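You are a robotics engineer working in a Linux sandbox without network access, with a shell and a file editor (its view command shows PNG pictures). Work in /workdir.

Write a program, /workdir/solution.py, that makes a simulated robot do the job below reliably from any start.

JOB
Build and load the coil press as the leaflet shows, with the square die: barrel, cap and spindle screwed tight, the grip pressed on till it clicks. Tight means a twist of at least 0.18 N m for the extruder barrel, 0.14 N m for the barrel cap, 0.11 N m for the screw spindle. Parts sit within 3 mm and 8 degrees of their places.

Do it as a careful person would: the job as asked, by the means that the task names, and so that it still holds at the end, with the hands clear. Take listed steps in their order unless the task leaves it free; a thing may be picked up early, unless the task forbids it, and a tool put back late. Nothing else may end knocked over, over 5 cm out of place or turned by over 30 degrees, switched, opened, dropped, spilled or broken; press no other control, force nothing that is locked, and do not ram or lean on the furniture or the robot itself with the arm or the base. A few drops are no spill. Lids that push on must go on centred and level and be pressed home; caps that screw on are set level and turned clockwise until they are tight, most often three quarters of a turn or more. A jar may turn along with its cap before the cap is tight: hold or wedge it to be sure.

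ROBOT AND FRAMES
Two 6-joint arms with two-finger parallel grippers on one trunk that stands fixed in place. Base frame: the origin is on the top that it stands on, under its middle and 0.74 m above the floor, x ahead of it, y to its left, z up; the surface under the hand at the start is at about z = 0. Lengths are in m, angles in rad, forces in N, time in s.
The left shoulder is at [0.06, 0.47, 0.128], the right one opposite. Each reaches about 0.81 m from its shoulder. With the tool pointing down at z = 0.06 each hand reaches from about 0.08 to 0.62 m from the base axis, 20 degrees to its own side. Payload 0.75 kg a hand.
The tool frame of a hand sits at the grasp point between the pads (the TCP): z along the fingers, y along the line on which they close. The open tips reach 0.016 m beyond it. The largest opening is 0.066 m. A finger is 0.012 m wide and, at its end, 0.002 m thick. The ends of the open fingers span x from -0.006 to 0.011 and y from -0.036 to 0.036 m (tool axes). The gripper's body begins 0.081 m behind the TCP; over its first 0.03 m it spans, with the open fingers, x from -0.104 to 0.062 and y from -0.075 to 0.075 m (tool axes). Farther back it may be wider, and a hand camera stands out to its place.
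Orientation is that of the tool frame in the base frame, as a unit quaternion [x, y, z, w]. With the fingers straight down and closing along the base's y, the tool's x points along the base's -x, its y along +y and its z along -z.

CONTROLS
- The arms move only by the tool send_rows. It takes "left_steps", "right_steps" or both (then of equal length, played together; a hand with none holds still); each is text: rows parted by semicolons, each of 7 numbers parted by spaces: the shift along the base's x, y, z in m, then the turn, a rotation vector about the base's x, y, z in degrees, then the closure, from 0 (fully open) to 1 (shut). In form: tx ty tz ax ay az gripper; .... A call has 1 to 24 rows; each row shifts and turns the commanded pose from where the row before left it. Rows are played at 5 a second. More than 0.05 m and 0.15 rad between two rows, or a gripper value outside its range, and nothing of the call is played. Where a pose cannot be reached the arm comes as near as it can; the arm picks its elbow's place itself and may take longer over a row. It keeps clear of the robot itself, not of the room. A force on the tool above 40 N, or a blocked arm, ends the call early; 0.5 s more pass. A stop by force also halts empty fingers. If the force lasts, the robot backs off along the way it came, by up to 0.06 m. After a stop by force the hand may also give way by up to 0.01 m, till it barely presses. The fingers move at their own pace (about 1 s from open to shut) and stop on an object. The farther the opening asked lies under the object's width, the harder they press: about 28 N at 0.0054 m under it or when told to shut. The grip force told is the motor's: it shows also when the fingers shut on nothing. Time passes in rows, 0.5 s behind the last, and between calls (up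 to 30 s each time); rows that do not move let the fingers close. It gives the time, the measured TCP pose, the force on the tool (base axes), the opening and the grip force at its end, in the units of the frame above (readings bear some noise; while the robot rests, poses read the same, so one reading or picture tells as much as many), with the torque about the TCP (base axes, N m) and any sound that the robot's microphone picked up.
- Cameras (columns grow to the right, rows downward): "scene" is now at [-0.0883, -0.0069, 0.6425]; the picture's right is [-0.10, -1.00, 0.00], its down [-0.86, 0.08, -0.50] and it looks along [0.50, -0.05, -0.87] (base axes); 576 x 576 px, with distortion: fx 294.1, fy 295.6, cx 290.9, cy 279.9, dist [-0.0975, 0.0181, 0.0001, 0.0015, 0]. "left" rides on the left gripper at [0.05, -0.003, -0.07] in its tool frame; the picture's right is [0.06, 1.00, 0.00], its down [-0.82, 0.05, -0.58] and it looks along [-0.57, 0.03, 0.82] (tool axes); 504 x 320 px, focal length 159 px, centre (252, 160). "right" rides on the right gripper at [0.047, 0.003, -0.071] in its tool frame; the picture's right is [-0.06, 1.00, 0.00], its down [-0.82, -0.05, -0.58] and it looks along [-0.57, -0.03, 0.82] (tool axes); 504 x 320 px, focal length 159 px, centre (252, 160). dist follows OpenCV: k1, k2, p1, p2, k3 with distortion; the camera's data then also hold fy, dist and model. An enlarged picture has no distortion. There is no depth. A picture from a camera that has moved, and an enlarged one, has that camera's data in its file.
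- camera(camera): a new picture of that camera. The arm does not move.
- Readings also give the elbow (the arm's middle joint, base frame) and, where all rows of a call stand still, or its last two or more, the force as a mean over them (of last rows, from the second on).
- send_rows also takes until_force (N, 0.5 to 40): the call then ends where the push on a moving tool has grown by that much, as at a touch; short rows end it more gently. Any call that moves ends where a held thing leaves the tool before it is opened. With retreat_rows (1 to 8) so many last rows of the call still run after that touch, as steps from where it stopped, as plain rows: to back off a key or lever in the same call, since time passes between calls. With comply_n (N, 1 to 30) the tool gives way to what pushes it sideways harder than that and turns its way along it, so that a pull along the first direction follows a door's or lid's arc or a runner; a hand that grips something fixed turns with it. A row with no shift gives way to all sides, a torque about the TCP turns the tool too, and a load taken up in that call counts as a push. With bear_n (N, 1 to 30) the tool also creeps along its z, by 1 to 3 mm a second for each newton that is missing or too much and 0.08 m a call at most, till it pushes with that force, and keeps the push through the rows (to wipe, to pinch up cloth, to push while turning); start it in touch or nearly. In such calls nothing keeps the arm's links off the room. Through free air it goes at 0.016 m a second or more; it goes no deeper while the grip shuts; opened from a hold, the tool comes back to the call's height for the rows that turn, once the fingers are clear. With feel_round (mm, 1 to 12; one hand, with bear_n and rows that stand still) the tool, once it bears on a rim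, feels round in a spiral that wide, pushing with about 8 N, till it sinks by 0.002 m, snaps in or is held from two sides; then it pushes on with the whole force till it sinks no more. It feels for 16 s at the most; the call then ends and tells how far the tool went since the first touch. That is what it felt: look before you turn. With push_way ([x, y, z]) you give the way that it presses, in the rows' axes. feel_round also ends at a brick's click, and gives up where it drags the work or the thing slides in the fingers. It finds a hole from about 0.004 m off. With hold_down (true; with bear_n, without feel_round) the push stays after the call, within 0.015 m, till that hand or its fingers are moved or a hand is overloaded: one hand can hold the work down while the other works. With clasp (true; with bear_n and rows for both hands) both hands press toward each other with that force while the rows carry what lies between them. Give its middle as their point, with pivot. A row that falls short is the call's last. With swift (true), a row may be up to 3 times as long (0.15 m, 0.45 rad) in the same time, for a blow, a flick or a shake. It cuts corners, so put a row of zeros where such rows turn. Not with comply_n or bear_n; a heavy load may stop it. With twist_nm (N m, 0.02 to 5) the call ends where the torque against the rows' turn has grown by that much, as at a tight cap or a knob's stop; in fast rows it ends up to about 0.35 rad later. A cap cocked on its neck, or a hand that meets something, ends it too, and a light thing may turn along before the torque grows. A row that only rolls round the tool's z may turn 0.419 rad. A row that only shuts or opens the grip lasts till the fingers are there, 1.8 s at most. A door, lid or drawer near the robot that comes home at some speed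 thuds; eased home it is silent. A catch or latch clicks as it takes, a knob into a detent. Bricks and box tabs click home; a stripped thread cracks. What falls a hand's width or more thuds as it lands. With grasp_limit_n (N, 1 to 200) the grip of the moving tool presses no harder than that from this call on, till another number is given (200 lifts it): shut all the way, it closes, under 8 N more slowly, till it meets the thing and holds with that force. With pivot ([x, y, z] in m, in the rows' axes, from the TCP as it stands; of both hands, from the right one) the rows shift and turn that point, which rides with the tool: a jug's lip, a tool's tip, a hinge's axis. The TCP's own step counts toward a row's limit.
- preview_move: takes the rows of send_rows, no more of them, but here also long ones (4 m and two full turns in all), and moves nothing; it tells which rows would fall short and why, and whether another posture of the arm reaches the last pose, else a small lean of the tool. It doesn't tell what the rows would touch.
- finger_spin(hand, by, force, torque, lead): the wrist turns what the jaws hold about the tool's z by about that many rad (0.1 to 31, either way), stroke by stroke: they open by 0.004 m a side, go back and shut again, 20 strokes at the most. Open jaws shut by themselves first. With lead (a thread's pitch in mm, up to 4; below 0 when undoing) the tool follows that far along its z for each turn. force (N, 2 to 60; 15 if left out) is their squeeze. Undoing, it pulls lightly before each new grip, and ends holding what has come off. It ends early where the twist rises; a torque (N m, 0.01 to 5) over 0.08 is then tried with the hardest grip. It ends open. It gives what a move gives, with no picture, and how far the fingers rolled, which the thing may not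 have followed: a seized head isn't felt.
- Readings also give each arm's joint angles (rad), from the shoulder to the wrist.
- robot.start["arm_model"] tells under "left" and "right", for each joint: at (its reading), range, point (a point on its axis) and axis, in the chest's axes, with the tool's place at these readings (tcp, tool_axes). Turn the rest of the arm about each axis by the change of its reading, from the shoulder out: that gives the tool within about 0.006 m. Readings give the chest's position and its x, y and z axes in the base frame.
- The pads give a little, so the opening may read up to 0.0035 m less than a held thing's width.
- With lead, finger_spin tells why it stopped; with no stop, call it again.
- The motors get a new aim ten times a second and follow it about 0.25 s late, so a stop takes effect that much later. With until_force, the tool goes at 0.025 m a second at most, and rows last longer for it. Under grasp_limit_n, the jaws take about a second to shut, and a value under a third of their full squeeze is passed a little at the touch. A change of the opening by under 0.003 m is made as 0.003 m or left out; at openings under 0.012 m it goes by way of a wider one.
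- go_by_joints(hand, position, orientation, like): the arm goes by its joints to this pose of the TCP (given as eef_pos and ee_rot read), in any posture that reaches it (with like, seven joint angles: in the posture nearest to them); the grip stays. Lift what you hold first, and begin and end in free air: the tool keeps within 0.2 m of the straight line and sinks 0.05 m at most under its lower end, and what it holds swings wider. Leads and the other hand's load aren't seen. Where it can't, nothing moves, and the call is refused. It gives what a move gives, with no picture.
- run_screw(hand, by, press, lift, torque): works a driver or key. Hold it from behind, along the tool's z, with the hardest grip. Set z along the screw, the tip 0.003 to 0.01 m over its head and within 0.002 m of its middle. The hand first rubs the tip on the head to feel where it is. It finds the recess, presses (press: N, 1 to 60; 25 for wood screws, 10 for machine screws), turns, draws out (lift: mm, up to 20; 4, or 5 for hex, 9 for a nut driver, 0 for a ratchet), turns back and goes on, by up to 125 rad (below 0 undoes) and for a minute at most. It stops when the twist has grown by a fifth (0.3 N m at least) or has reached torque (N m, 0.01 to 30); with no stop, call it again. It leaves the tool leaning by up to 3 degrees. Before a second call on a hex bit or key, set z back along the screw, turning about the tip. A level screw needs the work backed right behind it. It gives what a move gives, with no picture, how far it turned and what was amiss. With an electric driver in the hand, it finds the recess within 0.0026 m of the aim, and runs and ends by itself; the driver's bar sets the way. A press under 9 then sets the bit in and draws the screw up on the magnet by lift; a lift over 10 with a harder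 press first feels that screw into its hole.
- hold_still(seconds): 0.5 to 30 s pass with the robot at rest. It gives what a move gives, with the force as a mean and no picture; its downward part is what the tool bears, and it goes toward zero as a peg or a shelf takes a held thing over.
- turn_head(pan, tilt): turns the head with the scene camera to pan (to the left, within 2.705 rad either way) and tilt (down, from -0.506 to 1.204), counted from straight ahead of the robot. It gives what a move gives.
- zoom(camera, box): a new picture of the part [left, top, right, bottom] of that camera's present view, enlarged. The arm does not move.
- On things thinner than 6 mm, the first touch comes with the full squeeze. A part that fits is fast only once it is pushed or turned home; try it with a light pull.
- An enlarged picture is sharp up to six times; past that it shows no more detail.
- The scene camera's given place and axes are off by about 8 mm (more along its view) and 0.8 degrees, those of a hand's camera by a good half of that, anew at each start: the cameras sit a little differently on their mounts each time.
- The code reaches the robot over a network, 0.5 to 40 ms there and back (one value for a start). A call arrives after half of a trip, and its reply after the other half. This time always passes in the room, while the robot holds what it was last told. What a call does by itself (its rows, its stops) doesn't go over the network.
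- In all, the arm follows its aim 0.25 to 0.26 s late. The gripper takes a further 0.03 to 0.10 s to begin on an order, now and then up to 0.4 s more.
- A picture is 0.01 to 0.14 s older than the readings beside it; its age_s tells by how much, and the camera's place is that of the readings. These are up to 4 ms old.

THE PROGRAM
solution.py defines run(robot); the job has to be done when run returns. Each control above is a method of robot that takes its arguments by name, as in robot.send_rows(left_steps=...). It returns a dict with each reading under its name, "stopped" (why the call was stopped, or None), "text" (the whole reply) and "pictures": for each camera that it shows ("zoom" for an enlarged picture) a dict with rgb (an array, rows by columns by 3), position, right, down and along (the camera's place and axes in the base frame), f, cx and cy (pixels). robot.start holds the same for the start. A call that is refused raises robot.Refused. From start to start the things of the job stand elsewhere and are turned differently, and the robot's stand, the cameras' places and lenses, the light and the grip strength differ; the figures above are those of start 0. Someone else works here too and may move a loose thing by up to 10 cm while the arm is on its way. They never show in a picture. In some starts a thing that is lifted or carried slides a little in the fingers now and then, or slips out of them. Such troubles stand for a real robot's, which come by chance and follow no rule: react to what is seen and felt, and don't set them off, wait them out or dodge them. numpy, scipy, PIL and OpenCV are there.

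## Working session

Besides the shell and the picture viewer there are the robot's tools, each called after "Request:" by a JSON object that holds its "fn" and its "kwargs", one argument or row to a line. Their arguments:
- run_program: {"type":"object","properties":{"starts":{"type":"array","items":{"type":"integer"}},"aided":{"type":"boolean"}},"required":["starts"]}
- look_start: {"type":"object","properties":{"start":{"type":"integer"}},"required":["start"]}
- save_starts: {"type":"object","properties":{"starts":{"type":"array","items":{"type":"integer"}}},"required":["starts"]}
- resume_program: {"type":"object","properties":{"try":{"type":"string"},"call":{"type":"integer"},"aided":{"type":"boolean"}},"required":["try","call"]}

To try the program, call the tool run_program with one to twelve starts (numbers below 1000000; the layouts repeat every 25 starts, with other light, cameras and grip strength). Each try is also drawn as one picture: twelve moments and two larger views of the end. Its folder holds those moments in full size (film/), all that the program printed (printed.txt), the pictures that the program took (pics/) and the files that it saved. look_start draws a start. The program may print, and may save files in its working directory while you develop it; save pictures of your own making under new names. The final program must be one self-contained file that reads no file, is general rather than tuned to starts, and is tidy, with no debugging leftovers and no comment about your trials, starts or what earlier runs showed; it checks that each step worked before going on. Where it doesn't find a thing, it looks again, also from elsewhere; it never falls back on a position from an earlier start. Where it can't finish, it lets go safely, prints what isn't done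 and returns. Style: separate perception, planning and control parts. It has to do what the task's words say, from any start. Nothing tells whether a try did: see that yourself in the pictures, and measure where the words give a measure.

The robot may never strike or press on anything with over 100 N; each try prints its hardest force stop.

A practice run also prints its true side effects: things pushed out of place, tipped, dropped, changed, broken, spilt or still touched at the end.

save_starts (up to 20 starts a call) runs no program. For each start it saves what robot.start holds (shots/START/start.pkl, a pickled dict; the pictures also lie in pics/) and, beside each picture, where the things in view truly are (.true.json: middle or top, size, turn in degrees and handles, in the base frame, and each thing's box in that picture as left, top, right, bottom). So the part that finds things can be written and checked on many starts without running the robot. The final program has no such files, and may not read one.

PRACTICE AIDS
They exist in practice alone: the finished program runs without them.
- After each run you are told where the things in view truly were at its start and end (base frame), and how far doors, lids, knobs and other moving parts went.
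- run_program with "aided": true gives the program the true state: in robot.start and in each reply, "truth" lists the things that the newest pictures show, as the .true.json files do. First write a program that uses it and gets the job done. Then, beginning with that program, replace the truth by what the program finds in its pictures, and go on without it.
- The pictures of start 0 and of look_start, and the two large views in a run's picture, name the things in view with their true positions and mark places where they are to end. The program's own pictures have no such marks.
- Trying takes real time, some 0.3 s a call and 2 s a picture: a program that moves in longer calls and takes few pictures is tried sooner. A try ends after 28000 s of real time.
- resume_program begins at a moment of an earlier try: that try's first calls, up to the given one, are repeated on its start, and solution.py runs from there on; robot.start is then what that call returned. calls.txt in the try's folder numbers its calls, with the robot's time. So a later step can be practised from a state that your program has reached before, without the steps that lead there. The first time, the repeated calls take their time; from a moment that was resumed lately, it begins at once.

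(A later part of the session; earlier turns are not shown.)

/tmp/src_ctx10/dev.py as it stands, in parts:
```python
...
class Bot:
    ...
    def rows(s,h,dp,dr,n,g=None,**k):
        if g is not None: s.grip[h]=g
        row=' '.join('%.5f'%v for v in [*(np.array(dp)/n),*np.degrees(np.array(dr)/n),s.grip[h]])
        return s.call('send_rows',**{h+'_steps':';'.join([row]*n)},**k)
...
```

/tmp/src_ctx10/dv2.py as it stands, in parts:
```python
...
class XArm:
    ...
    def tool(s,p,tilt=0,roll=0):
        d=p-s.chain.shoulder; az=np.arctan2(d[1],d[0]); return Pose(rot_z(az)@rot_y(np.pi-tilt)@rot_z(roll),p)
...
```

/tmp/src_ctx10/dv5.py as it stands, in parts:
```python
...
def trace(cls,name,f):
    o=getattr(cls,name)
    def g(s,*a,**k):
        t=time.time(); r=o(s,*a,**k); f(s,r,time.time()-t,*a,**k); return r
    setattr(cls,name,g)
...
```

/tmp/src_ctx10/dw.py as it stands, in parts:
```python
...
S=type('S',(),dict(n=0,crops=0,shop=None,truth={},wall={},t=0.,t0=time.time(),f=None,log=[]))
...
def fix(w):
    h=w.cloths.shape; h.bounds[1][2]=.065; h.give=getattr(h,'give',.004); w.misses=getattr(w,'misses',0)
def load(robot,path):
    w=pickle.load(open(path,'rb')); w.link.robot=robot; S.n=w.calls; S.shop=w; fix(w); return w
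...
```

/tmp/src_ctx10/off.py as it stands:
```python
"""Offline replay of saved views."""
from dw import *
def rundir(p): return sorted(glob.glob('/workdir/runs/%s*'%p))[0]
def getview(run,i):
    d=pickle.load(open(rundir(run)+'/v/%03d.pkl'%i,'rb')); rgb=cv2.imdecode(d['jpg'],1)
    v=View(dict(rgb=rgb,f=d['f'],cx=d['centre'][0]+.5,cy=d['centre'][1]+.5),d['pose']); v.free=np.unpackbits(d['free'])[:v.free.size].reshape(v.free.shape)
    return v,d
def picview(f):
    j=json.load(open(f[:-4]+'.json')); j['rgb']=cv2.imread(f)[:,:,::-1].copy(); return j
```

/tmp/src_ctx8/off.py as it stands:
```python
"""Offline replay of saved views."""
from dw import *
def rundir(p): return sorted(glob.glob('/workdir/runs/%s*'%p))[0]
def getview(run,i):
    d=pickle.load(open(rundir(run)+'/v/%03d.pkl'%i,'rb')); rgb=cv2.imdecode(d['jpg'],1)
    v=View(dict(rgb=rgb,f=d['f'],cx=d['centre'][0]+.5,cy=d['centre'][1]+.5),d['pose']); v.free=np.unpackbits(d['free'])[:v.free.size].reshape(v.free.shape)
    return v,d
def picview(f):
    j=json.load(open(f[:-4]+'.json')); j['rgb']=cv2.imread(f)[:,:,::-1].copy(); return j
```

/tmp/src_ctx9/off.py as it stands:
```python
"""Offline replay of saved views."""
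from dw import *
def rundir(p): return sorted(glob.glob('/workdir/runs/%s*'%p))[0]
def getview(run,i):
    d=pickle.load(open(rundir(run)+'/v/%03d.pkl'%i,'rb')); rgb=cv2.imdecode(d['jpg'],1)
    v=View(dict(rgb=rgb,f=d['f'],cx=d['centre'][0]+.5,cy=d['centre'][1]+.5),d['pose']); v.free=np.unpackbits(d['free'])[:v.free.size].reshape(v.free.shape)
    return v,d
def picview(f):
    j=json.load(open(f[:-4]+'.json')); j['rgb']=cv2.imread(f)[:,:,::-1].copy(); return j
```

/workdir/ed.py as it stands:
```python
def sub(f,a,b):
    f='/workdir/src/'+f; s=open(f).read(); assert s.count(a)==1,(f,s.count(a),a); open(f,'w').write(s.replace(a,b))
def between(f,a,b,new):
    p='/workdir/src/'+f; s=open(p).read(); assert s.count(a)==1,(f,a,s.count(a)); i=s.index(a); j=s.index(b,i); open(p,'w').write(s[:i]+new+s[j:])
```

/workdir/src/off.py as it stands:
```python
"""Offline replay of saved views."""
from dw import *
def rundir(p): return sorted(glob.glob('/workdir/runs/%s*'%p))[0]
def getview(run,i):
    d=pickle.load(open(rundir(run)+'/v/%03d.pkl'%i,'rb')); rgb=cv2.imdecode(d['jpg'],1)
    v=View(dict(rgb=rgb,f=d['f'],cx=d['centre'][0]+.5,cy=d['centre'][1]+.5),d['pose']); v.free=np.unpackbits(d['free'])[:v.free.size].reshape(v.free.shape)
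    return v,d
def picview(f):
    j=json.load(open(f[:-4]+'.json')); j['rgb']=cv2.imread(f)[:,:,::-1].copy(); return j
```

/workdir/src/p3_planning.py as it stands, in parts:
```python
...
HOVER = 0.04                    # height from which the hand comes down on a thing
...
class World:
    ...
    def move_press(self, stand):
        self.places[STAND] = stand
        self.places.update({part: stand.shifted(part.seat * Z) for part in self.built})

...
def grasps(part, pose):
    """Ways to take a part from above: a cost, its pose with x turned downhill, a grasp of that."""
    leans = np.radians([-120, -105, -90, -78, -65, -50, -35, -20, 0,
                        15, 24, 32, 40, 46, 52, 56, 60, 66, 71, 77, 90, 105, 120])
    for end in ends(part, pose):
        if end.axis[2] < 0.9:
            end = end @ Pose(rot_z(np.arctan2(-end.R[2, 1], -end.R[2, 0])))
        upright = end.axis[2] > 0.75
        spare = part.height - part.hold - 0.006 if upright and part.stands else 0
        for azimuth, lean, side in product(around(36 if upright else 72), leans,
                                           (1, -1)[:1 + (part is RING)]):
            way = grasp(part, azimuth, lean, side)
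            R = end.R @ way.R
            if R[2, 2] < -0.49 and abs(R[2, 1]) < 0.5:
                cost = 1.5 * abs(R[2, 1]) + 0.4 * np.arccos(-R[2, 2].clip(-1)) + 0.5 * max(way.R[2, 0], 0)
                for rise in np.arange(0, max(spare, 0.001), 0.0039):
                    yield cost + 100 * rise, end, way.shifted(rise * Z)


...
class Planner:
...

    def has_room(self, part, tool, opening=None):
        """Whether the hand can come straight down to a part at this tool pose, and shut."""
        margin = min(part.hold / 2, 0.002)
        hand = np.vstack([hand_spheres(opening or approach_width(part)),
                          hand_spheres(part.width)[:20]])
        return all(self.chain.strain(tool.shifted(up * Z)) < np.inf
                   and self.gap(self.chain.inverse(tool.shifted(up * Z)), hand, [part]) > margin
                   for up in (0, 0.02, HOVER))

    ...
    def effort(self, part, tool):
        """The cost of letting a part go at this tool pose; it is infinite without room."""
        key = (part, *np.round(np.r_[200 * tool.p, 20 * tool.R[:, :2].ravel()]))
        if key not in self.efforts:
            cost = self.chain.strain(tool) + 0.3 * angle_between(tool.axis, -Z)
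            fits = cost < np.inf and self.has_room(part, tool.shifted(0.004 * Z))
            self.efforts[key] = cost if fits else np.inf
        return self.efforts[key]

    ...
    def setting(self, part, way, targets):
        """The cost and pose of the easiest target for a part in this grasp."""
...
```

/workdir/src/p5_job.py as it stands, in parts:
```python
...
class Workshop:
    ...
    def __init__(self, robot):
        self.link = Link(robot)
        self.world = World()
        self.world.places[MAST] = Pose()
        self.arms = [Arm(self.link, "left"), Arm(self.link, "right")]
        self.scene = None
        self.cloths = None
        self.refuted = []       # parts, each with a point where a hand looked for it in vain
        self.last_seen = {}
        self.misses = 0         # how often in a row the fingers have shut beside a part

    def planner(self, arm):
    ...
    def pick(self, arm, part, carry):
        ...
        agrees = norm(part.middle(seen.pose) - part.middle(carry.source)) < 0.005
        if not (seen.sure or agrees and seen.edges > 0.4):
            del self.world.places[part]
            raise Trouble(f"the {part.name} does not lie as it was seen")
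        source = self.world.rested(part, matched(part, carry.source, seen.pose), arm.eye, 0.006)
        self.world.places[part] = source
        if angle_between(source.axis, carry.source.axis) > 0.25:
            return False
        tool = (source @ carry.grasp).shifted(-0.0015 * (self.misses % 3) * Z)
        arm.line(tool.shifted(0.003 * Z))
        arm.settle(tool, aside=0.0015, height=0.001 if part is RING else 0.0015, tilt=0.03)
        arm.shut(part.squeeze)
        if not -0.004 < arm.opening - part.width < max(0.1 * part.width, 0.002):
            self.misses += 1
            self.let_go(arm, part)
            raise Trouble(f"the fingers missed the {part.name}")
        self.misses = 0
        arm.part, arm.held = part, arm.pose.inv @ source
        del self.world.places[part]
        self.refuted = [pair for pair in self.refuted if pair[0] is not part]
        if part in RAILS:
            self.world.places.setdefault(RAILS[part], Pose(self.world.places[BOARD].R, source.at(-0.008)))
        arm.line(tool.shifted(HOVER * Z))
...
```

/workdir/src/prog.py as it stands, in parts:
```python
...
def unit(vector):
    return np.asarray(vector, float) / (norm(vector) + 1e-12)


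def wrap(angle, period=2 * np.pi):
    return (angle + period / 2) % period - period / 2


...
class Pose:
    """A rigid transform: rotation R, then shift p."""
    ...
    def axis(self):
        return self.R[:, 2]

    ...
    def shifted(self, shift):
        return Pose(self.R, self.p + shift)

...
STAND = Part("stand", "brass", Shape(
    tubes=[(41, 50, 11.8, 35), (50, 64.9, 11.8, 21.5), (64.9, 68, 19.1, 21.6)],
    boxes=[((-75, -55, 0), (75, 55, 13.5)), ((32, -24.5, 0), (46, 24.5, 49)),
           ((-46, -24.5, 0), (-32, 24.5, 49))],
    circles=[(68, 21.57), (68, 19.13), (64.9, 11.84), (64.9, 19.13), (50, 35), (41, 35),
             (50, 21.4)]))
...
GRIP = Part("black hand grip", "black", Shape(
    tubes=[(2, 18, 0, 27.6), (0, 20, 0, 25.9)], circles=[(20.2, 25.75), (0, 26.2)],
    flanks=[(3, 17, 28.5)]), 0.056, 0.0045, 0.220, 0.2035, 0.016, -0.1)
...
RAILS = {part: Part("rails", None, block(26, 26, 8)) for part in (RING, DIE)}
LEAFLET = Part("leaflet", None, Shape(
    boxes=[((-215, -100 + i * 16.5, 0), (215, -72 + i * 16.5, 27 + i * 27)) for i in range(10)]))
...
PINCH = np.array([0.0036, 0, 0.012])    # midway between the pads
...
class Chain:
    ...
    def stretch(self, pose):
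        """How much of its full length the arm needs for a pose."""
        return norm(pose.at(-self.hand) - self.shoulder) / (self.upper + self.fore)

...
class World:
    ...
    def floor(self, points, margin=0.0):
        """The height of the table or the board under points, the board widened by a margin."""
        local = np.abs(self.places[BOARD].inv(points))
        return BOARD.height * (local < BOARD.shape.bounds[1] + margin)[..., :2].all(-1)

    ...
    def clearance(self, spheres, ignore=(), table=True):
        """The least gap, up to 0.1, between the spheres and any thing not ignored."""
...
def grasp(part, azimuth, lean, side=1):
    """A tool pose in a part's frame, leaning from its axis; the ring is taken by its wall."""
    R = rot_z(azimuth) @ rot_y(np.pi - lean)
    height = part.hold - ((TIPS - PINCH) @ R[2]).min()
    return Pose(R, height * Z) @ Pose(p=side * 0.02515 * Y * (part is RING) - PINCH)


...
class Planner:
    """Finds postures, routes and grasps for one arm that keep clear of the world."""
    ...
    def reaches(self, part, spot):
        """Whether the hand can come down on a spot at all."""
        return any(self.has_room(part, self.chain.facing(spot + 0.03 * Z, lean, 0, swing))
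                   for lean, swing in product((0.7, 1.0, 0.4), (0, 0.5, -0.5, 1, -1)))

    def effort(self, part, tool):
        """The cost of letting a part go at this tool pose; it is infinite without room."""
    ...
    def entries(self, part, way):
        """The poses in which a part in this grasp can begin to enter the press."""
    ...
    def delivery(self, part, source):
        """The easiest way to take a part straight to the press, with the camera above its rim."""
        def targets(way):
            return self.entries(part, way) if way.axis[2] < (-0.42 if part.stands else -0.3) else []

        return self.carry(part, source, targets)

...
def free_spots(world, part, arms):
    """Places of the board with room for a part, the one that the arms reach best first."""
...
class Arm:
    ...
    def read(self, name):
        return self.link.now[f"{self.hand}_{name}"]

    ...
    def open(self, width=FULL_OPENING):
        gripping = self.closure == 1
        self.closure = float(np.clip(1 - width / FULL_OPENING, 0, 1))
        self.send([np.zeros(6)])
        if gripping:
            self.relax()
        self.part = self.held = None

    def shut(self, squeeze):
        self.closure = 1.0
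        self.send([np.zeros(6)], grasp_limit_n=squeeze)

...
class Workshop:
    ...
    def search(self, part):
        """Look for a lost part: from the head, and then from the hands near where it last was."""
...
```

View /workdir/view/a.png

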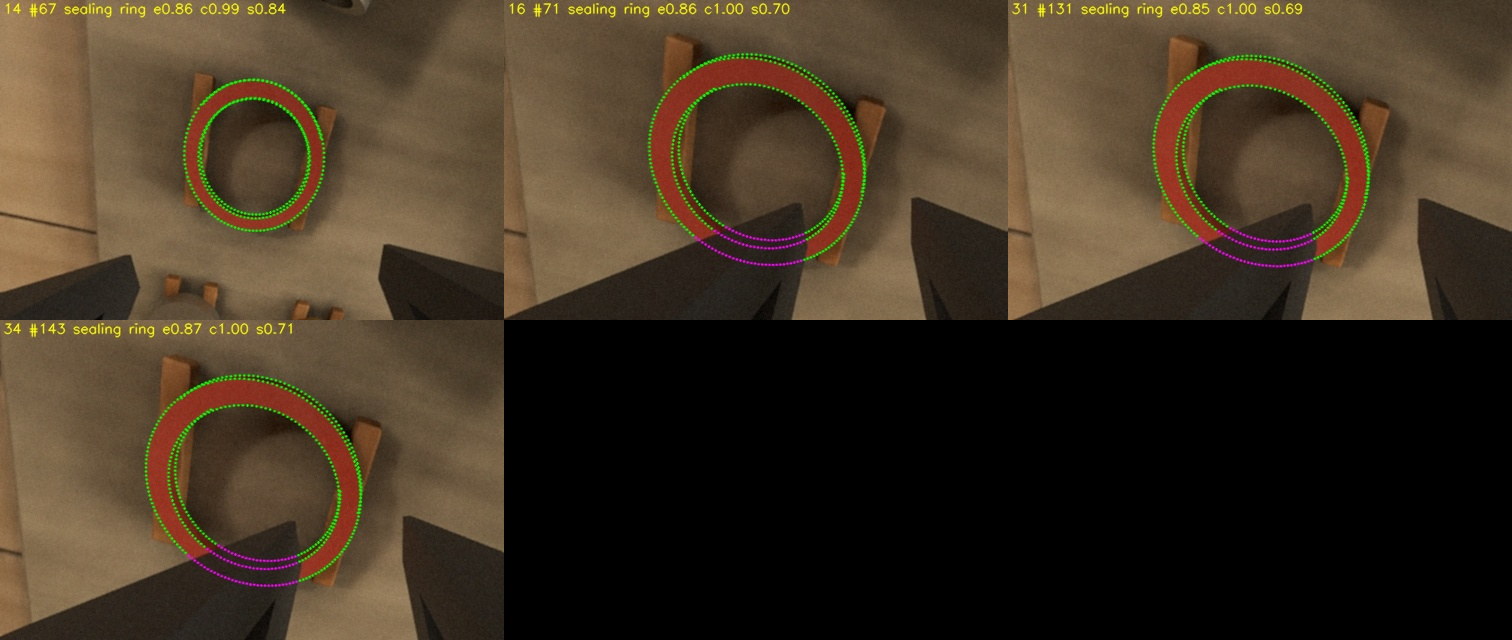

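```bash
cd /workdir && cat > exp/q2.py <<'EOF'
import sys; sys.path.insert(0,'/workdir/src')
from off import *
from dw import _f
S.quiet=True
w=pickle.load(open(rundir('054_start185')+'/ck_8.pkl','rb')); fix(w); L,R=w.arms; W=w.world
print({p.name:np.round(P.p,3) for p,P in W.places.items()}, W.places[LEAFLET].yaw)
for a in w.arms:
    pl=Planner(W,a)
    for lean in (32,40,46,52,56,60,66):
        way=grasp(GRIP,0,np.radians(lean))
        print(a.hand,lean,round(way.axis[2],2),[round(pl.effort(GRIP,t@way),1) for t in pl.entries(GRIP,way)],round(a.chain.stretch(pl.entries(GRIP,way)[0]@way),3))
t0=time.time()
for spot in free_spots(W,GRIP,[L,R])[:24]:
    print(np.round(spot,3),Planner(W,L).reaches(GRIP,spot),Planner(W,R).reaches(GRIP,spot),round(Planner(W,R).delivery(GRIP,Pose(p=spot)).cost,1),round(Planner(W,L).delivery(GRIP,Pose(p=spot)).cost,1))
print(time.time()-t0)
EOF
OMP_NUM_THREADS=1 python exp/q2.py
```

```text
{'camera mast': array([0., 0., 0.]), 'ware board': array([ 0.5 , -0.09,  0.  ]), 'leaflet': array([ 0.2 , -0.13,  0.  ]), 'stand': array([ 0.47, -0.12,  0.01]), 'cloths': array([0.78, 0.6 , 0.  ]), 'wooden block': array([0.43, 0.19, 0.01]), 'strap die': array([ 0.57, -0.24,  0.02]), 'black hand grip': array([0.57, 0.21, 0.01]), 'round die': array([ 0.57, -0.38,  0.01]), 'rails': array([ 0.57, -0.31,  0.01]), 'sealing ring': array([ 0.47, -0.12,  0.06]), 'square die': array([ 0.47, -0.12,  0.08]), 'extruder barrel': array([ 0.47, -0.12,  0.07]), 'terracotta clay plug': array([ 0.47, -0.12,  0.09]), 'white clay plug': array([ 0.47, -0.12,  0.11]), 'extruder piston': array([ 0.47, -0.12,  0.14]), 'barrel cap': array([ 0.47, -0.12,  0.15]), 'screw spindle': array([ 0.47, -0.12,  0.15])} 1.7778991110510294
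left 32 -0.85 [inf, inf, inf, inf, inf, inf, inf, inf, inf, inf, inf] 1.115
left 40 -0.77 [inf, inf, inf, inf, inf, inf, inf, inf, inf, inf, inf] 1.067
left 46 -0.69 [inf, inf, inf, inf, inf, inf, inf, inf, inf, inf, inf] 1.033
left 52 -0.62 [inf, inf, inf, inf, inf, inf, inf, inf, inf, inf, inf] 0.999
left 56 -0.56 [inf, inf, inf, inf, inf, inf, inf, inf, inf, inf, inf] 0.978
left 60 -0.5 [inf, inf, inf, inf, inf, inf, inf, inf, inf, inf, inf] 0.957
left 66 -0.41 [np.float64(1.3), np.float64(1.4), np.float64(1.4), inf, inf, inf, inf, inf, inf, inf, inf] 0.929
right 32 -0.85 [np.float64(0.3), np.float64(0.5), np.float64(0.5), np.float64(0.8), np.float64(0.8), inf, inf, inf, inf, inf, inf] 0.883
right 40 -0.77 [np.float64(0.2), np.float64(0.3), np.float64(0.3), np.float64(0.4), np.float64(0.4), np.float64(0.9), np.float64(0.9), inf, inf, inf, inf] 0.835
right 46 -0.69 [np.float64(0.2), np.float64(0.3), np.float64(0.3), np.float64(0.4), np.float64(0.4), np.float64(0.7), np.float64(0.7), inf, inf, inf, inf] 0.799
right 52 -0.62 [np.float64(0.4), np.float64(0.4), np.float64(0.4), np.float64(0.4), np.float64(0.4), np.float64(0.5), np.float64(0.5), inf, inf, inf, inf] 0.764
right 56 -0.56 [np.float64(0.6), np.float64(0.4), np.float64(0.4), np.float64(0.4), np.float64(0.4), np.float64(0.5), np.float64(0.5), np.float64(1.4), inf, inf, inf] 0.741
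right 60 -0.5 [np.float64(0.8), np.float64(0.6), np.float64(0.6), np.float64(0.5), np.float64(0.5), np.float64(0.5), np.float64(0.5), np.float64(1.3), inf, inf, inf] 0.719
right 66 -0.41 [inf, np.float64(0.7), np.float64(0.7), np.float64(0.5), np.float64(0.5), np.float64(0.5), np.float64(0.5), np.float64(1.2), inf, inf, inf] 0.688
[0.41 0.03 0.01] True False inf inf
[0.45 0.03 0.01] True False inf inf
[0.41 0.07 0.01] True False inf inf
[0.49 0.01 0.01] True False inf inf
[ 0.53 -0.01  0.01] True False inf inf
[0.45 0.07 0.01] True False inf inf
[0.49 0.05 0.01] True False inf inf
[0.53 0.03 0.01] True False inf inf
[ 0.57 -0.01  0.01] True False inf inf
[0.41 0.11 0.01] True False inf inf
[0.49 0.09 0.01] True False inf inf
[0.45 0.11 0.01] True False inf inf
[0.57 0.03 0.01] True False inf inf
[0.53 0.07 0.01] True False inf inf
[ 0.55 -0.05  0.01] True False inf inf
[0.57 0.07 0.01] True False inf inf
[ 0.59 -0.05  0.01] True False inf inf
[0.53 0.11 0.01] True False inf inf
[0.49 0.13 0.01] True False inf inf
[ 0.41 -0.23  0.01] False True 0.8 inf
[0.57 0.11 0.01] True False inf inf
[0.53 0.15 0.01] True False inf inf
[ 0.41 -0.27  0.01] False True 0.8 inf
[ 0.45 -0.25  0.01] False True 0.8 inf
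34.312647104263306
```

```bash
cd /workdir && cat > /tmp/e.py <<'EOF'
from ed import *
sub('p3_planning.py','''    def has_room(self, part, tool, opening=None):
        """Whether the hand can come straight down to a part at this tool pose, and shut."""''','''    def has_room(self, part, tool, opening=None, hover=HOVER):
        """Whether the hand can come straight down to a part at this tool pose, and shut."""''')
sub('p3_planning.py','''                   for up in (0, 0.02, HOVER))''','''                   for up in (0, hover / 2, hover))''')
sub('p3_planning.py','''            fits = cost < np.inf and self.has_room(part, tool.shifted(0.004 * Z))
''','''            hover = HOVER if tool.p[2] < 0.15 else HOVER / 2     # high up, the reach is short
            fits = cost < np.inf and self.has_room(part, tool.shifted(0.004 * Z), None, hover)
''')
sub('p3_planning.py','''                        15, 24, 32, 40, 46, 52, 56, 60, 66, 71, 77, 90, 105, 120])''','''                        15, 24, 32, 40, 46, 52, 56, 59.5, 62, 65, 71, 77, 90, 105, 120])''')
EOF
PYTHONPATH=. python /tmp/e.py && ./mk.sh; cat > exp/q3.py <<'EOF'
import sys; sys.path.insert(0,'/workdir/src')
from off import *
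from dw import _f
S.quiet=True
w=pickle.load(open(rundir('054_start185')+'/ck_8.pkl','rb')); fix(w); L,R=w.arms; W=w.world
st=W.places[STAND]; src=W.places[GRIP]; away=unit((st.p-L.chain.shoulder)*[1,1,0])
print(L.chain.shoulder, st.p)
for d in (-.01,0,.005,.01,.015,.02):
    W.move_press(st.shifted(d*away)); pl=Planner(W,L); row=[]
    for lean in (56,59.5,62,65):
        way=grasp(GRIP,0,np.radians(lean)); row.append(round(float(pl.setting(GRIP,way,pl.entries(GRIP,way))[0]),1))
    c=pl.delivery(GRIP,src); print(d,row,'direct',round(c.cost,1), c.grasp and (np.degrees(np.arcsin(-c.grasp.R[2,0])).round(),np.round(c.grasp(PINCH),4)),[round(float(pl.delivery(GRIP,Pose(p=s)).cost),1) for s in ([.41,.09,.012],[.45,.03,.012],[.53,.11,.012])])
EOF
OMP_NUM_THREADS=1 python exp/q3.py; grep -h -E "PICK|LEAD" runs/054_start185/trace.txt | head -20 | cut -c1-150;  grep -h -E "PICK|LEAD" runs/050_start135/trace.txt runs/051_start160/trace.txt | grep grip | head -5 | cut -c1-150
```

```text
[0.06 0.46 0.13] [ 0.47 -0.12  0.01]
-0.01 [1.5, 1.2, 1.2, 1.2] direct 2.5 (np.float64(60.0), array([0.  , 0.  , 0.01])) [2.5, 2.4, 2.8]
0 [inf, 1.4, 1.3, 1.3] direct 2.8 (np.float64(60.0), array([0.  , 0.  , 0.01])) [2.8, 2.7, 3.8]
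0.005 [inf, 1.7, 1.4, 1.4] direct 3.2 (np.float64(60.0), array([0.  , 0.  , 0.01])) [3.3, 3.2, inf]
0.01 [inf, inf, 1.5, 1.5] direct inf None [inf, inf, inf]
0.015 [inf, inf, inf, 1.5] direct inf None [inf, inf, inf]
0.02 [inf, inf, inf, 1.7] direct inf None [inf, inf, inf]
#65 t205 PICK r sealing ring cost 0.4 lean 24 tool [ 0.31  0.26 -0.91] -> [472.1 -120.5 80.0](0.00 0.00 1.00)
#119 t293 PICK r sealing ring cost 1.0 lean 32 tool [ 0.41  0.1  -0.9 ] -> [471.9 -121.1 79.7](0.00 0.00 1.00)
#154 t358 PICK r square die cost 0.5 lean 24 tool [ 0.38 -0.14 -0.91] -> [471.6 -120.9 79.6](0.00 0.00 1.00)
#167 t382 LEAD r square die lean 24 stretch 0.82 [0.0 0.0]
#183 t408 PICK r square die cost 0.5 lean 24 tool [-0.21  0.35 -0.91] -> [471.5 -120.6 79.8](0.00 0.00 1.00)
#197 t431 LEAD r square die lean 25 stretch 0.81 [0.0 0.0]
#214 t457 PICK r extruder barrel cost 1.9 lean 46 tool [ 0.63 -0.07 -0.77] -> [471.6 -120.8 79.6](0.00 0.00 1.00)
#231 t501 LEAD r extruder barrel lean 45 stretch 0.73 [0.0 0.0]
#327 t685 PICK l terracotta clay plug cost 4.0 lean 52 tool [ 0.6  -0.51 -0.62] -> [392.7 -29.3 12.0](0.00 0.00 1.00)
#347 t729 PICK r terracotta clay plug cost 0.6 lean 32 tool [ 0.18  0.5  -0.85] -> [472.1 -120.9 160.7](0.00 0.00 1.00)
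#359 t748 LEAD r terracotta clay plug lean 32 stretch 0.82 [0.0 0.0]
#377 t794 PICK l white clay plug cost 1.8 lean 24 tool [ 0.26 -0.31 -0.91] -> [392.7 -29.3 12.0](0.00 0.00 1.00)
#398 t838 PICK r white clay plug cost 0.6 lean 32 tool [ 0.18  0.5  -0.85] -> [471.4 -121.2 161.7](0.00 0.00 1.00)
#410 t861 LEAD r white clay plug lean 32 stretch 0.83 [0.0 0.0]
#429 t905 PICK l extruder piston cost 1.8 lean 24 tool [ 0.31 -0.26 -0.91] -> [392.7 -29.3 12.0](0.00 0.00 1.00)
#450 t949 PICK r extruder piston cost 0.6 lean 32 tool [ 0.19  0.5  -0.85] -> [471.8 -120.8 161.8](0.00 0.00 1.00)
#462 t968 LEAD r extruder piston lean 32 stretch 0.82 [0.0 0.0]
#481 t1015 PICK l barrel cap cost 3.4 lean 60 tool [ 0.66  0.56 -0.5 ] -> [471.4 -120.9 162.0](0.00 0.00 1.00)
#494 t1040 LEAD l barrel cap lean 59 stretch 0.94 [0.0 0.0]
#586 t1234 PICK l screw spindle cost 3.0 lean 71 tool [ 0.    0.15 -0.99] -> [473.9 -121.1 173.0](0.00 0.00 1.00)
```

```bash
cd /workdir && cat > exp/q4.py <<'EOF'
import sys; sys.path.insert(0,'/workdir/src')
from off import *
S.quiet=True
w=pickle.load(open(rundir('054_start185')+'/ck_8.pkl','rb')); fix(w); L,R=w.arms; W=w.world
pl,pr=Planner(W,L),Planner(W,R); B=W.places[BOARD]
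print(B.p,B.yaw)
for x in (.33,.345,.375,.39,.405,.63,.66):
    row=[]
    for y in np.arange(-.17,.06,.025):
        s=np.array([x,y,0]); s[2]=W.floor(s)
        room=W.clearance(np.array([[*s+0.02*Z,0]]),[GRIP,BOARD],False)-.028
        l,r=pl.reaches(GRIP,s),pr.reaches(GRIP,s)
        row.append('  -   ' if room<.012 else '%s%s%4s'%('L' if l else '.','R' if r else '.','%.1f'%pr.delivery(GRIP,Pose(p=s)).cost if r else ''))
    print(x,' '.join(row),flush=True)
EOF
OMP_NUM_THREADS=1 python exp/q4.py
```

```text
[ 0.5  -0.09  0.  ] 1.5696511978484353
0.33   -      -      -      -    L.     L.     L.     L.     L.     L.    
0.345   -      -    ..     ..     ..     ..     ..     ..     L.     L.    
0.375   -      -      -      -      -    L.     L.     L.     L.     L.    
0.39   -      -      -      -      -      -    L.     L.     L.     L.    
0.405   -      -      -      -      -      -      -    L.     L.     L.    
0.63 .R 1.0 .R 1.6 ..     ..     ..     ..     L.     L.     L.     L.    
0.66 ..     ..     ..     ..     ..     ..     ..     ..     ..     ..    
```

```bash
cd /workdir && cat > /tmp/e.py <<'EOF'
from ed import *
sub('p3_planning.py','''            if R[2, 2] < -0.49 and abs(R[2, 1]) < 0.5:
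                cost = 1.5 * abs(R[2, 1]) + 0.4 * np.arccos(-R[2, 2].clip(-1)) + 0.5 * max(way.R[2, 0], 0)
''','''            slant = np.arccos(-R[2, 2].clip(-1, 1))
            if slant < 1.14 and abs(R[2, 1]) < 0.5:
                cost = (1.5 * abs(R[2, 1]) + 0.4 * slant + 20 * max(slant - 1.06, 0)
                        + 0.5 * max(way.R[2, 0], 0))
''')
sub('p5_job.py','''        self.misses = 0         # how often in a row the fingers have shut beside a part
''','''        self.deeper = 0.0       # correction of a grasp's depth after the fingers have missed
''')
sub('p5_job.py','''.shifted(-0.0015 * (self.misses % 3) * Z)''','''.shifted(-self.deeper * Z)''')
sub('p5_job.py','''            self.misses += 1
''','''            with_rail = part in RAILS and arm.opening > part.width
            self.deeper = wrap(self.deeper + (-0.0015 if with_rail else 0.0015), 0.0075)
''')
sub('p5_job.py','''        self.misses = 0
''','''        self.deeper = 0.0
''')
EOF
PYTHONPATH=. python /tmp/e.py && sed -i "s/w.misses=getattr(w,'misses',0)/w.deeper=getattr(w,'deeper',0.); BARREL.shape.shiny=True/" src/dw.py && ./mk.sh; OMP_NUM_THREADS=1 python exp/q3.py; ./tr.sh 054_start179 64 135 'delivery| c[0-9]+ r stand' | cut -c1-150
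```

```text
[0.06 0.46 0.13] [ 0.47 -0.12  0.01]
-0.01 [1.5, 1.2, 1.2, 1.2] direct 2.5 (np.float64(60.0), array([0.  , 0.  , 0.01])) [2.5, 2.4, 2.8]
0 [inf, 1.4, 1.3, 1.3] direct 2.8 (np.float64(60.0), array([0.  , 0.  , 0.01])) [2.8, 2.7, 3.8]
0.005 [inf, 1.7, 1.4, 1.4] direct 3.2 (np.float64(62.0), array([0.  , 0.  , 0.01])) [3.3, 3.2, inf]
0.01 [inf, inf, 1.5, 1.5] direct 3.4 (np.float64(62.0), array([0.  , 0.  , 0.01])) [4.0, 3.4, inf]
0.015 [inf, inf, inf, 1.5] direct 4.4 (np.float64(65.0), array([0.  , 0.  , 0.01])) [inf, 5.3, inf]
0.02 [inf, inf, inf, 1.7] direct 4.7 (np.float64(65.0), array([0.  , 0.  , 0.01])) [inf, 5.7, inf]
#67  c15 r sealing ring [513.8 -328.7 19.7](0 0 1) e0.93 c1 s0.93 d [-0.3 -0.2 -0.7] m [-31.1 -271.7 10.2] T [-35.0 -271.0 11.0] y91 t0
#72 shut 20 op 3.4 F 20
#74  c16 r sealing ring [515.2 -327.4 59.6](-0.03 -0.03 1) e0.86 c1 s0.72 d [-1.2 0.9 0.4] m [-29.8 -270.5 50.0] T [-34.0 -270.0 50.0] y93 t2
#74 held [10.5 24.6 18.5](-0.66 -0.02 -0.75) op 035
#74 picked held [10.5 24.6 18.5](-0.66 -0.02 -0.75) op 035
#80  c18 r sealing ring [546.0 -58.7 99.8](0 0 1) e0.89 c1 s0.75 d [-0.2 -0.3 -0.2] m [1.0 -1.4 90.3] T [1.0 -1.0 90.0] y-111 t0
#80 held [10.9 24.6 18.4](-0.66 -0.01 -0.75) op 035
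#80 HOOK r lean 41 ahead [ 0.85 -0.52  0.  ] [0.0 0.0]
#81     foot [-5.6 2.6 81.6] aim [-3.9 2.4 81.0] tilt 0.32 F [16 12 -2]
#82     foot [-4.9 1.8 78.8] aim [-4.5 2.1 79.1] tilt 0.32 F [16 13 -2]
#83     foot [-4.4 1.7 79.6] aim [-4.3 2.1 78.2] tilt 0.33 F [12  9 -2]
#84     foot [-4.8 3.2 78.2] aim [-4.4 2.1 78.4] tilt 0.33 F [16 13 -1]
#85     foot [-3.6 1.9 77.6] aim [-4.3 2.2 77.7] tilt 0.33 F [14 11 -2]
#86     foot [-4.4 2.3 77.2] aim [-4.2 2.2 77.3] tilt 0.33 F [14 12 -3]
#87     foot [-5.8 2.1 73.4] aim [-5.1 1.5 72.6] tilt 0.33 F [14 12 -2]
#88     foot [-5.0 1.6 71.4] aim [-4.9 1.7 72.3] tilt 0.34 F [14 13 -2]
#89     foot [-5.0 1.5 71.6] aim [-4.6 1.9 71.9] tilt 0.34 F [ 8  7 -3]
#90     foot [-5.0 1.5 71.9] aim [-4.6 1.8 72.1] tilt 0.34 F [ 5  2 -5]
#91     foot [1.4 2.2 71.1] aim [3.3 -2.0 71.0] tilt 0.32 F [-17 -10  -2]
#92     foot [1.8 2.6 68.8] aim [3.0 -1.8 68.7] tilt 0.21 F [-19 -10  -2]
#93     foot [2.3 3.7 67.5] aim [2.5 -1.5 66.4] tilt 0.10 F [-11  -4   1]
#93 led in None [2.3 3.7 67.5] tilt 0.10 F [-11.  -4.   1.] op 3.5
#94  c19 r sealing ring [546.1 -54.9 80.6](-0.03 0.05 1) e0.87 c1 s0.74 d [-1.0 -1.2 1.2] m [1.1 2.6 71.1] T [1.0 3.0 71.0] y-108 t3
#94   on press [2.4 -1.3 68.7](0.05 0.03 1) yaw 63
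#94 >> The sealing ring stayed on the rim.
#96  c20 r sealing ring [550.9 -53.1 106.4](-0.15 0.08 0.98) e0.90 c1 s0.77 d [0.7 0.3 -1.8] m [5.5 4.4 96.9] T [5.0 4.0 97.0] y-112 t10
#96 held [11.6 24.3 20.2](-0.66 0.05 -0.75) op 035
#100  c22 r sealing ring [545.8 -59.3 100.0](0 0 1) e0.88 c1 s0.75 d [-0.1 -0.1 0.1] m [0.8 -1.6 90.3] T [1.0 -2.0 90.0] y-112 t0
#100 held [11.7 24.3 20.0](-0.66 0.05 -0.75) op 035
#100 HOOK r lean 41 ahead [ 0.84 -0.54  0.  ] [2.0 0.0]
#101     foot [-4.1 6.1 81.9] aim [-3.2 3.5 81.0] tilt 0.31 F [17 12  0]
#102     foot [-3.5 3.5 78.6] aim [-3.5 3.5 78.2] tilt 0.33 F [16 11  0]
#103     foot [-4.3 3.8 74.8] aim [-4.2 2.8 72.6] tilt 0.33 F [16 11 -1]
#104     foot [-5.0 3.2 71.3] aim [-3.9 3.0 72.3] tilt 0.33 F [16 12 -2]
#105     foot [-5.1 3.1 70.7] aim [-3.7 3.2 72.0] tilt 0.33 F [16 12 -1]
#106     foot [-3.8 3.1 72.2] aim [-3.7 3.3 71.8] tilt 0.34 F [14 11 -2]
#107     foot [3.1 3.0 72.7] aim [3.9 -1.1 71.0] tilt 0.32 F [-17  -9  -2]
#108     foot [5.4 -2.5 70.8] aim [3.6 -0.9 69.0] tilt 0.21 F [-15  -9  -2]
#109     foot [6.5 -1.3 67.7] aim [3.1 -0.6 66.5] tilt 0.10 F [-16  -9   0]
#109 led in None [6.5 -1.3 67.7] tilt 0.10 F [-16.  -9.  -0.] op 3.5
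#110  c23 r sealing ring [550.6 -59.7 81.5](-0.03 0.02 1) e0.87 c1 s0.75 d [-0.8 -0.8 1.6] m [5.5 -2.0 71.8] T [5.0 -2.0 72.0] y-110 t2
#110   on press [-2.3 -5.5 69.4](0.02 0.03 1) yaw 62
#110 >> The sealing ring stayed on the rim.
#112  c24 r sealing ring [552.6 -60.3 108.4](-0.04 0.02 1) e0.89 c1 s0.75 d [-0.8 -0.7 1.6] m [7.5 -2.6 98.7] T [7.0 -3.0 99.0] y-110 t2
#112 held [11.4 24.6 18.2](-0.66 -0.01 -0.75) op 035
#116  c26 r sealing ring [544.8 -59.5 100.4](0 0 1) e0.88 c1 s0.75 d [0.0 0.0 -0.0] m [-0.1 -1.7 90.7] T [0.0 -2.0 90.0] y-110 t0
#116 held [11.4 24.5 18.2](-0.66 -0.01 -0.75) op 035
#116 HOOK r lean 41 ahead [ 0.86 -0.51  0.  ] [-2.0 0.0]
#117     foot [-5.6 1.2 81.8] aim [-4.6 1.3 81.0] tilt 0.32 F [16 12 -2]
#118     foot [-5.4 0.6 79.1] aim [-5.0 1.0 79.0] tilt 0.32 F [16 12 -2]
#119     foot [-5.1 1.2 78.5] aim [-4.9 1.0 78.3] tilt 0.33 F [16 12 -2]
#120     foot [-6.0 1.6 74.1] aim [-5.9 0.2 72.8] tilt 0.33 F [15 12 -2]
#121     foot [-5.1 1.7 74.2] aim [-5.4 0.6 72.3] tilt 0.34 F [12 10  0]
#122     foot [-5.8 0.6 71.7] aim [-5.3 0.7 72.2] tilt 0.34 F [13 10 -1]
#123     foot [-4.9 -0.1 71.8] aim [-5.3 0.7 72.1] tilt 0.33 F [14 10 -2]
#124     foot [-0.3 -0.0 68.4] aim [2.7 -3.0 71.0] tilt 0.33 F [-16 -10   0]
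#125     foot [0.2 0.0 65.1] aim [2.3 -2.8 67.5] tilt 0.23 F [-15 -10  -2]
#126     foot [0.3 -0.7 63.3] aim [1.8 -2.5 65.4] tilt 0.13 F [-10  -6   0]
#126 led in None [0.3 -0.7 63.3] tilt 0.13 F [-10.  -6.  -0.] op 3.5
#127  c27 r sealing ring [545.0 -58.6 75.5](-0.11 0.07 0.99) e0.77 c1 s0.68 d [-0.1 -0.1 0.1] m [-0.1 -0.7 65.8] T [0.0 -1.0 66.0] y-110 t7
#127   on press [-0.8 -0.2 63.4](0.07 0.10 0.99) yaw 63
#133  c28 r sealing ring [545.6 -57.1 62.7](0.01 0 1) e0.80 c1 s0.80 d [0.8 0.7 0.6] m [0.8 0.7 53.0] T [1.0 0.0 53.0] y-109 t0
#133   on press [0.7 -0.8 50.6](0 -0.01 1) yaw 0
#133 >> The sealing ring is in place.
#133 checkpoint 1 call 133
#133 ===== square die wall 457
```

```bash
cd /workdir && cat > exp/q5.py <<'EOF'
import glob,re,sys,numpy as np
for d in sorted(glob.glob('/workdir/runs/%s*'%sys.argv[1])):
    T=open(d+'/trace.txt').read().split('\n')
    for i,l in enumerate(T):
        if 'HOOK' in l:
            a=np.array(re.search(r'ahead \[(.*?)\]',l)[1].split(),float); s=np.array([-a[1],a[0],0]); rows=[]; j=i+1
            while 'led in' not in T[j] and 'Trouble' not in T[j]:
                m=re.search(r'foot \[(.*?)\] aim \[(.*?)\] tilt (\S+)',T[j])
                if m:
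                    f,g=(np.array(m[k].split(),float) for k in (1,2)); rows.append('%4.1f %4.1f/%4.1f %4.1f/%4.1f'%(f@a,f@s,g@s,f[2],g[2]))
                j+=1
            out=''
            for k in range(j,min(j+25,len(T))):
                if '>>' in T[k]: out=T[k].split('ring')[-1][:16]; break
            t=re.search(r'TRUE mid-stand \[(.*?)\] \S+ (\S+)',T[j+1]); 
            tt='%4.1f %4.1f %2.0f %s'%(*(lambda v:(v@a,v@s,v[2]-2.5))(np.array(t[1].split(),float)),t[2]) if t else ''
            print(d[-3:],re.search(r'lean \d+',l)[0][5:],'%4.0f'%np.degrees(np.arctan2(a[1],a[0])),len(rows),' | '.join(rows[-int(sys.argv[2]):]),'T',tt,out)
EOF
python exp/q5.py 054 4
```

```text
167 0  161 13 -4.6 -0.2/-0.2 71.6/72.1 |  0.5  0.8/ 0.0 68.1/71.0 |  0.9  0.5/ 0.0 65.9/67.5 |  0.9  0.3/ 0.0 66.3/65.4 T  0.9  0.3 66 t7  is in place.
179 41  -31 13 -5.0 -1.3/-0.9 71.9/72.1 |  0.0  2.6/ 0.0 71.1/71.0 |  0.2  3.1/ 0.0 68.8/68.7 |  0.0  4.3/ 0.0 67.5/66.4 T -0.7  3.1 68 t3  stayed on the r
179 41  -33 9 -4.9  0.6/ 0.8 72.2/71.8 |  1.0  4.2/ 1.2 72.7/71.0 |  5.9  0.8/ 1.2 70.8/69.0 |  6.2  2.4/ 1.2 67.7/66.5 T  5.3  1.0 70 t2  stayed on the r
179 41  -31 10 -4.2 -2.6/-2.1 71.8/72.1 | -0.3 -0.2/-1.2 68.4/71.0 |  0.2  0.1/-1.2 65.1/67.5 |  0.6 -0.4/-1.2 63.3/65.4 T  0.5 -0.9 64 t7  is in place.
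180 39  135 11 -5.1 -0.1/-0.2 70.6/71.6 | -0.1  1.4/-0.0 68.6/71.0 |  0.3  1.4/-0.0 66.0/67.5 |  0.6  1.5/-0.0 63.5/65.4 T  0.7  0.7 64 t7  is not in its s
180 42  127 13 -4.0  1.3/ 0.8 72.0/71.9 |  1.2 -0.8/-0.0 70.3/71.0 |  1.2 -1.5/ 0.0 69.4/68.0 |  1.2 -0.8/-0.0 67.2/66.5 T  0.8 -0.6 68 t3  is in place.
181 38  -37 8 -4.7 -0.2/-0.7 72.3/72.1 | -0.8  0.9/ 0.0 70.9/71.0 |  0.2  1.1/-0.0 68.1/68.6 |  0.6  0.6/ 0.0 65.6/66.0 T  0.6 -0.8 66 t6  is in place.
185 24  -52 10 -5.1  0.3/ 0.2 71.3/71.6 | -0.1 -0.8/ 0.0 72.6/71.0 |  0.3 -1.3/ 0.0 70.7/69.0 |  0.6 -1.1/-0.0 68.9/66.5 T  0.2 -1.4 68 t5  stayed on the r
185 24  -52 11 -4.7  1.4/ 1.2 71.5/71.8 | -0.6 -1.1/ 1.2 67.2/71.0 |  0.1 -1.2/ 1.2 64.7/67.5 |  0.1 -1.3/ 1.2 65.3/65.4 T  0.2 -1.4 64 t9  is not in its s
185 32  -48 10 -4.6  1.7/ 0.2 73.3/71.5 | -0.0 -0.9/ 0.0 69.0/71.0 |  0.8 -1.1/-0.0 66.4/67.5 |  1.2  0.8/ 0.0 66.6/65.4 T  0.7  0.8 66 t7  is in place.
188 15   11 11 -4.7 -0.3/ 0.1 72.4/71.9 |  0.3 -0.3/-0.0 69.0/71.0 |  0.7 -0.4/-0.1 66.7/67.5 |  1.1 -0.0/-0.0 64.9/65.4 T  1.0 -0.2 66 t7  is in place.
211 32  125 7 -5.1  0.3/ 0.1 72.0/71.7 |  0.1  0.4/-0.1 69.1/71.0 |  0.7  0.1/ 0.0 66.8/67.5 |  0.9 -0.3/-0.0 66.3/65.4 T  0.8 -0.6 66 t8  is in place.
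212 39  -52 13 -5.2  0.3/ 0.5 71.3/71.4 |  0.4 -0.1/ 0.0 69.9/71.0 |  0.9 -0.5/ 0.0 67.3/67.8 |  1.2  0.7/ 0.0 66.5/65.4 T  0.6  0.8 66 t6  is in place.
216 33  -52 9 -4.7  1.6/ 0.3 72.4/71.6 |  0.6 -1.4/ 0.0 70.7/71.0 |  1.6 -2.2/ 0.1 65.5/68.4 |  1.5 -0.3/-0.0 65.5/65.4 T  0.6  0.8 68 t5  is in place.
218 41  -28 10 -5.4 -0.4/-0.8 72.1/72.3 |  0.9  1.9/ 0.0 71.3/71.0 |  1.4  1.4/-0.0 69.9/68.9 |  1.4  0.9/-0.0 68.4/66.5 T  1.3  1.8 68 t5  is in place.
220 33  -52 9 -4.6  0.3/-0.0 72.8/71.9 |  0.2 -1.0/ 0.0 68.2/71.0 |  0.8 -1.1/-0.0 65.7/67.5 |  0.8  0.0/ 0.0 65.7/65.4 T  0.6  0.8 66 t8  is in place.
221 32  -61 7 -4.1  0.3/-0.1 72.3/71.9 | -0.6 -1.8/-0.0 69.4/71.0 |  0.1 -1.9/ 0.0 67.8/67.5 |  0.7 -1.4/-0.0 66.1/65.7 T  0.9 -0.5 66 t7  is in place.
```

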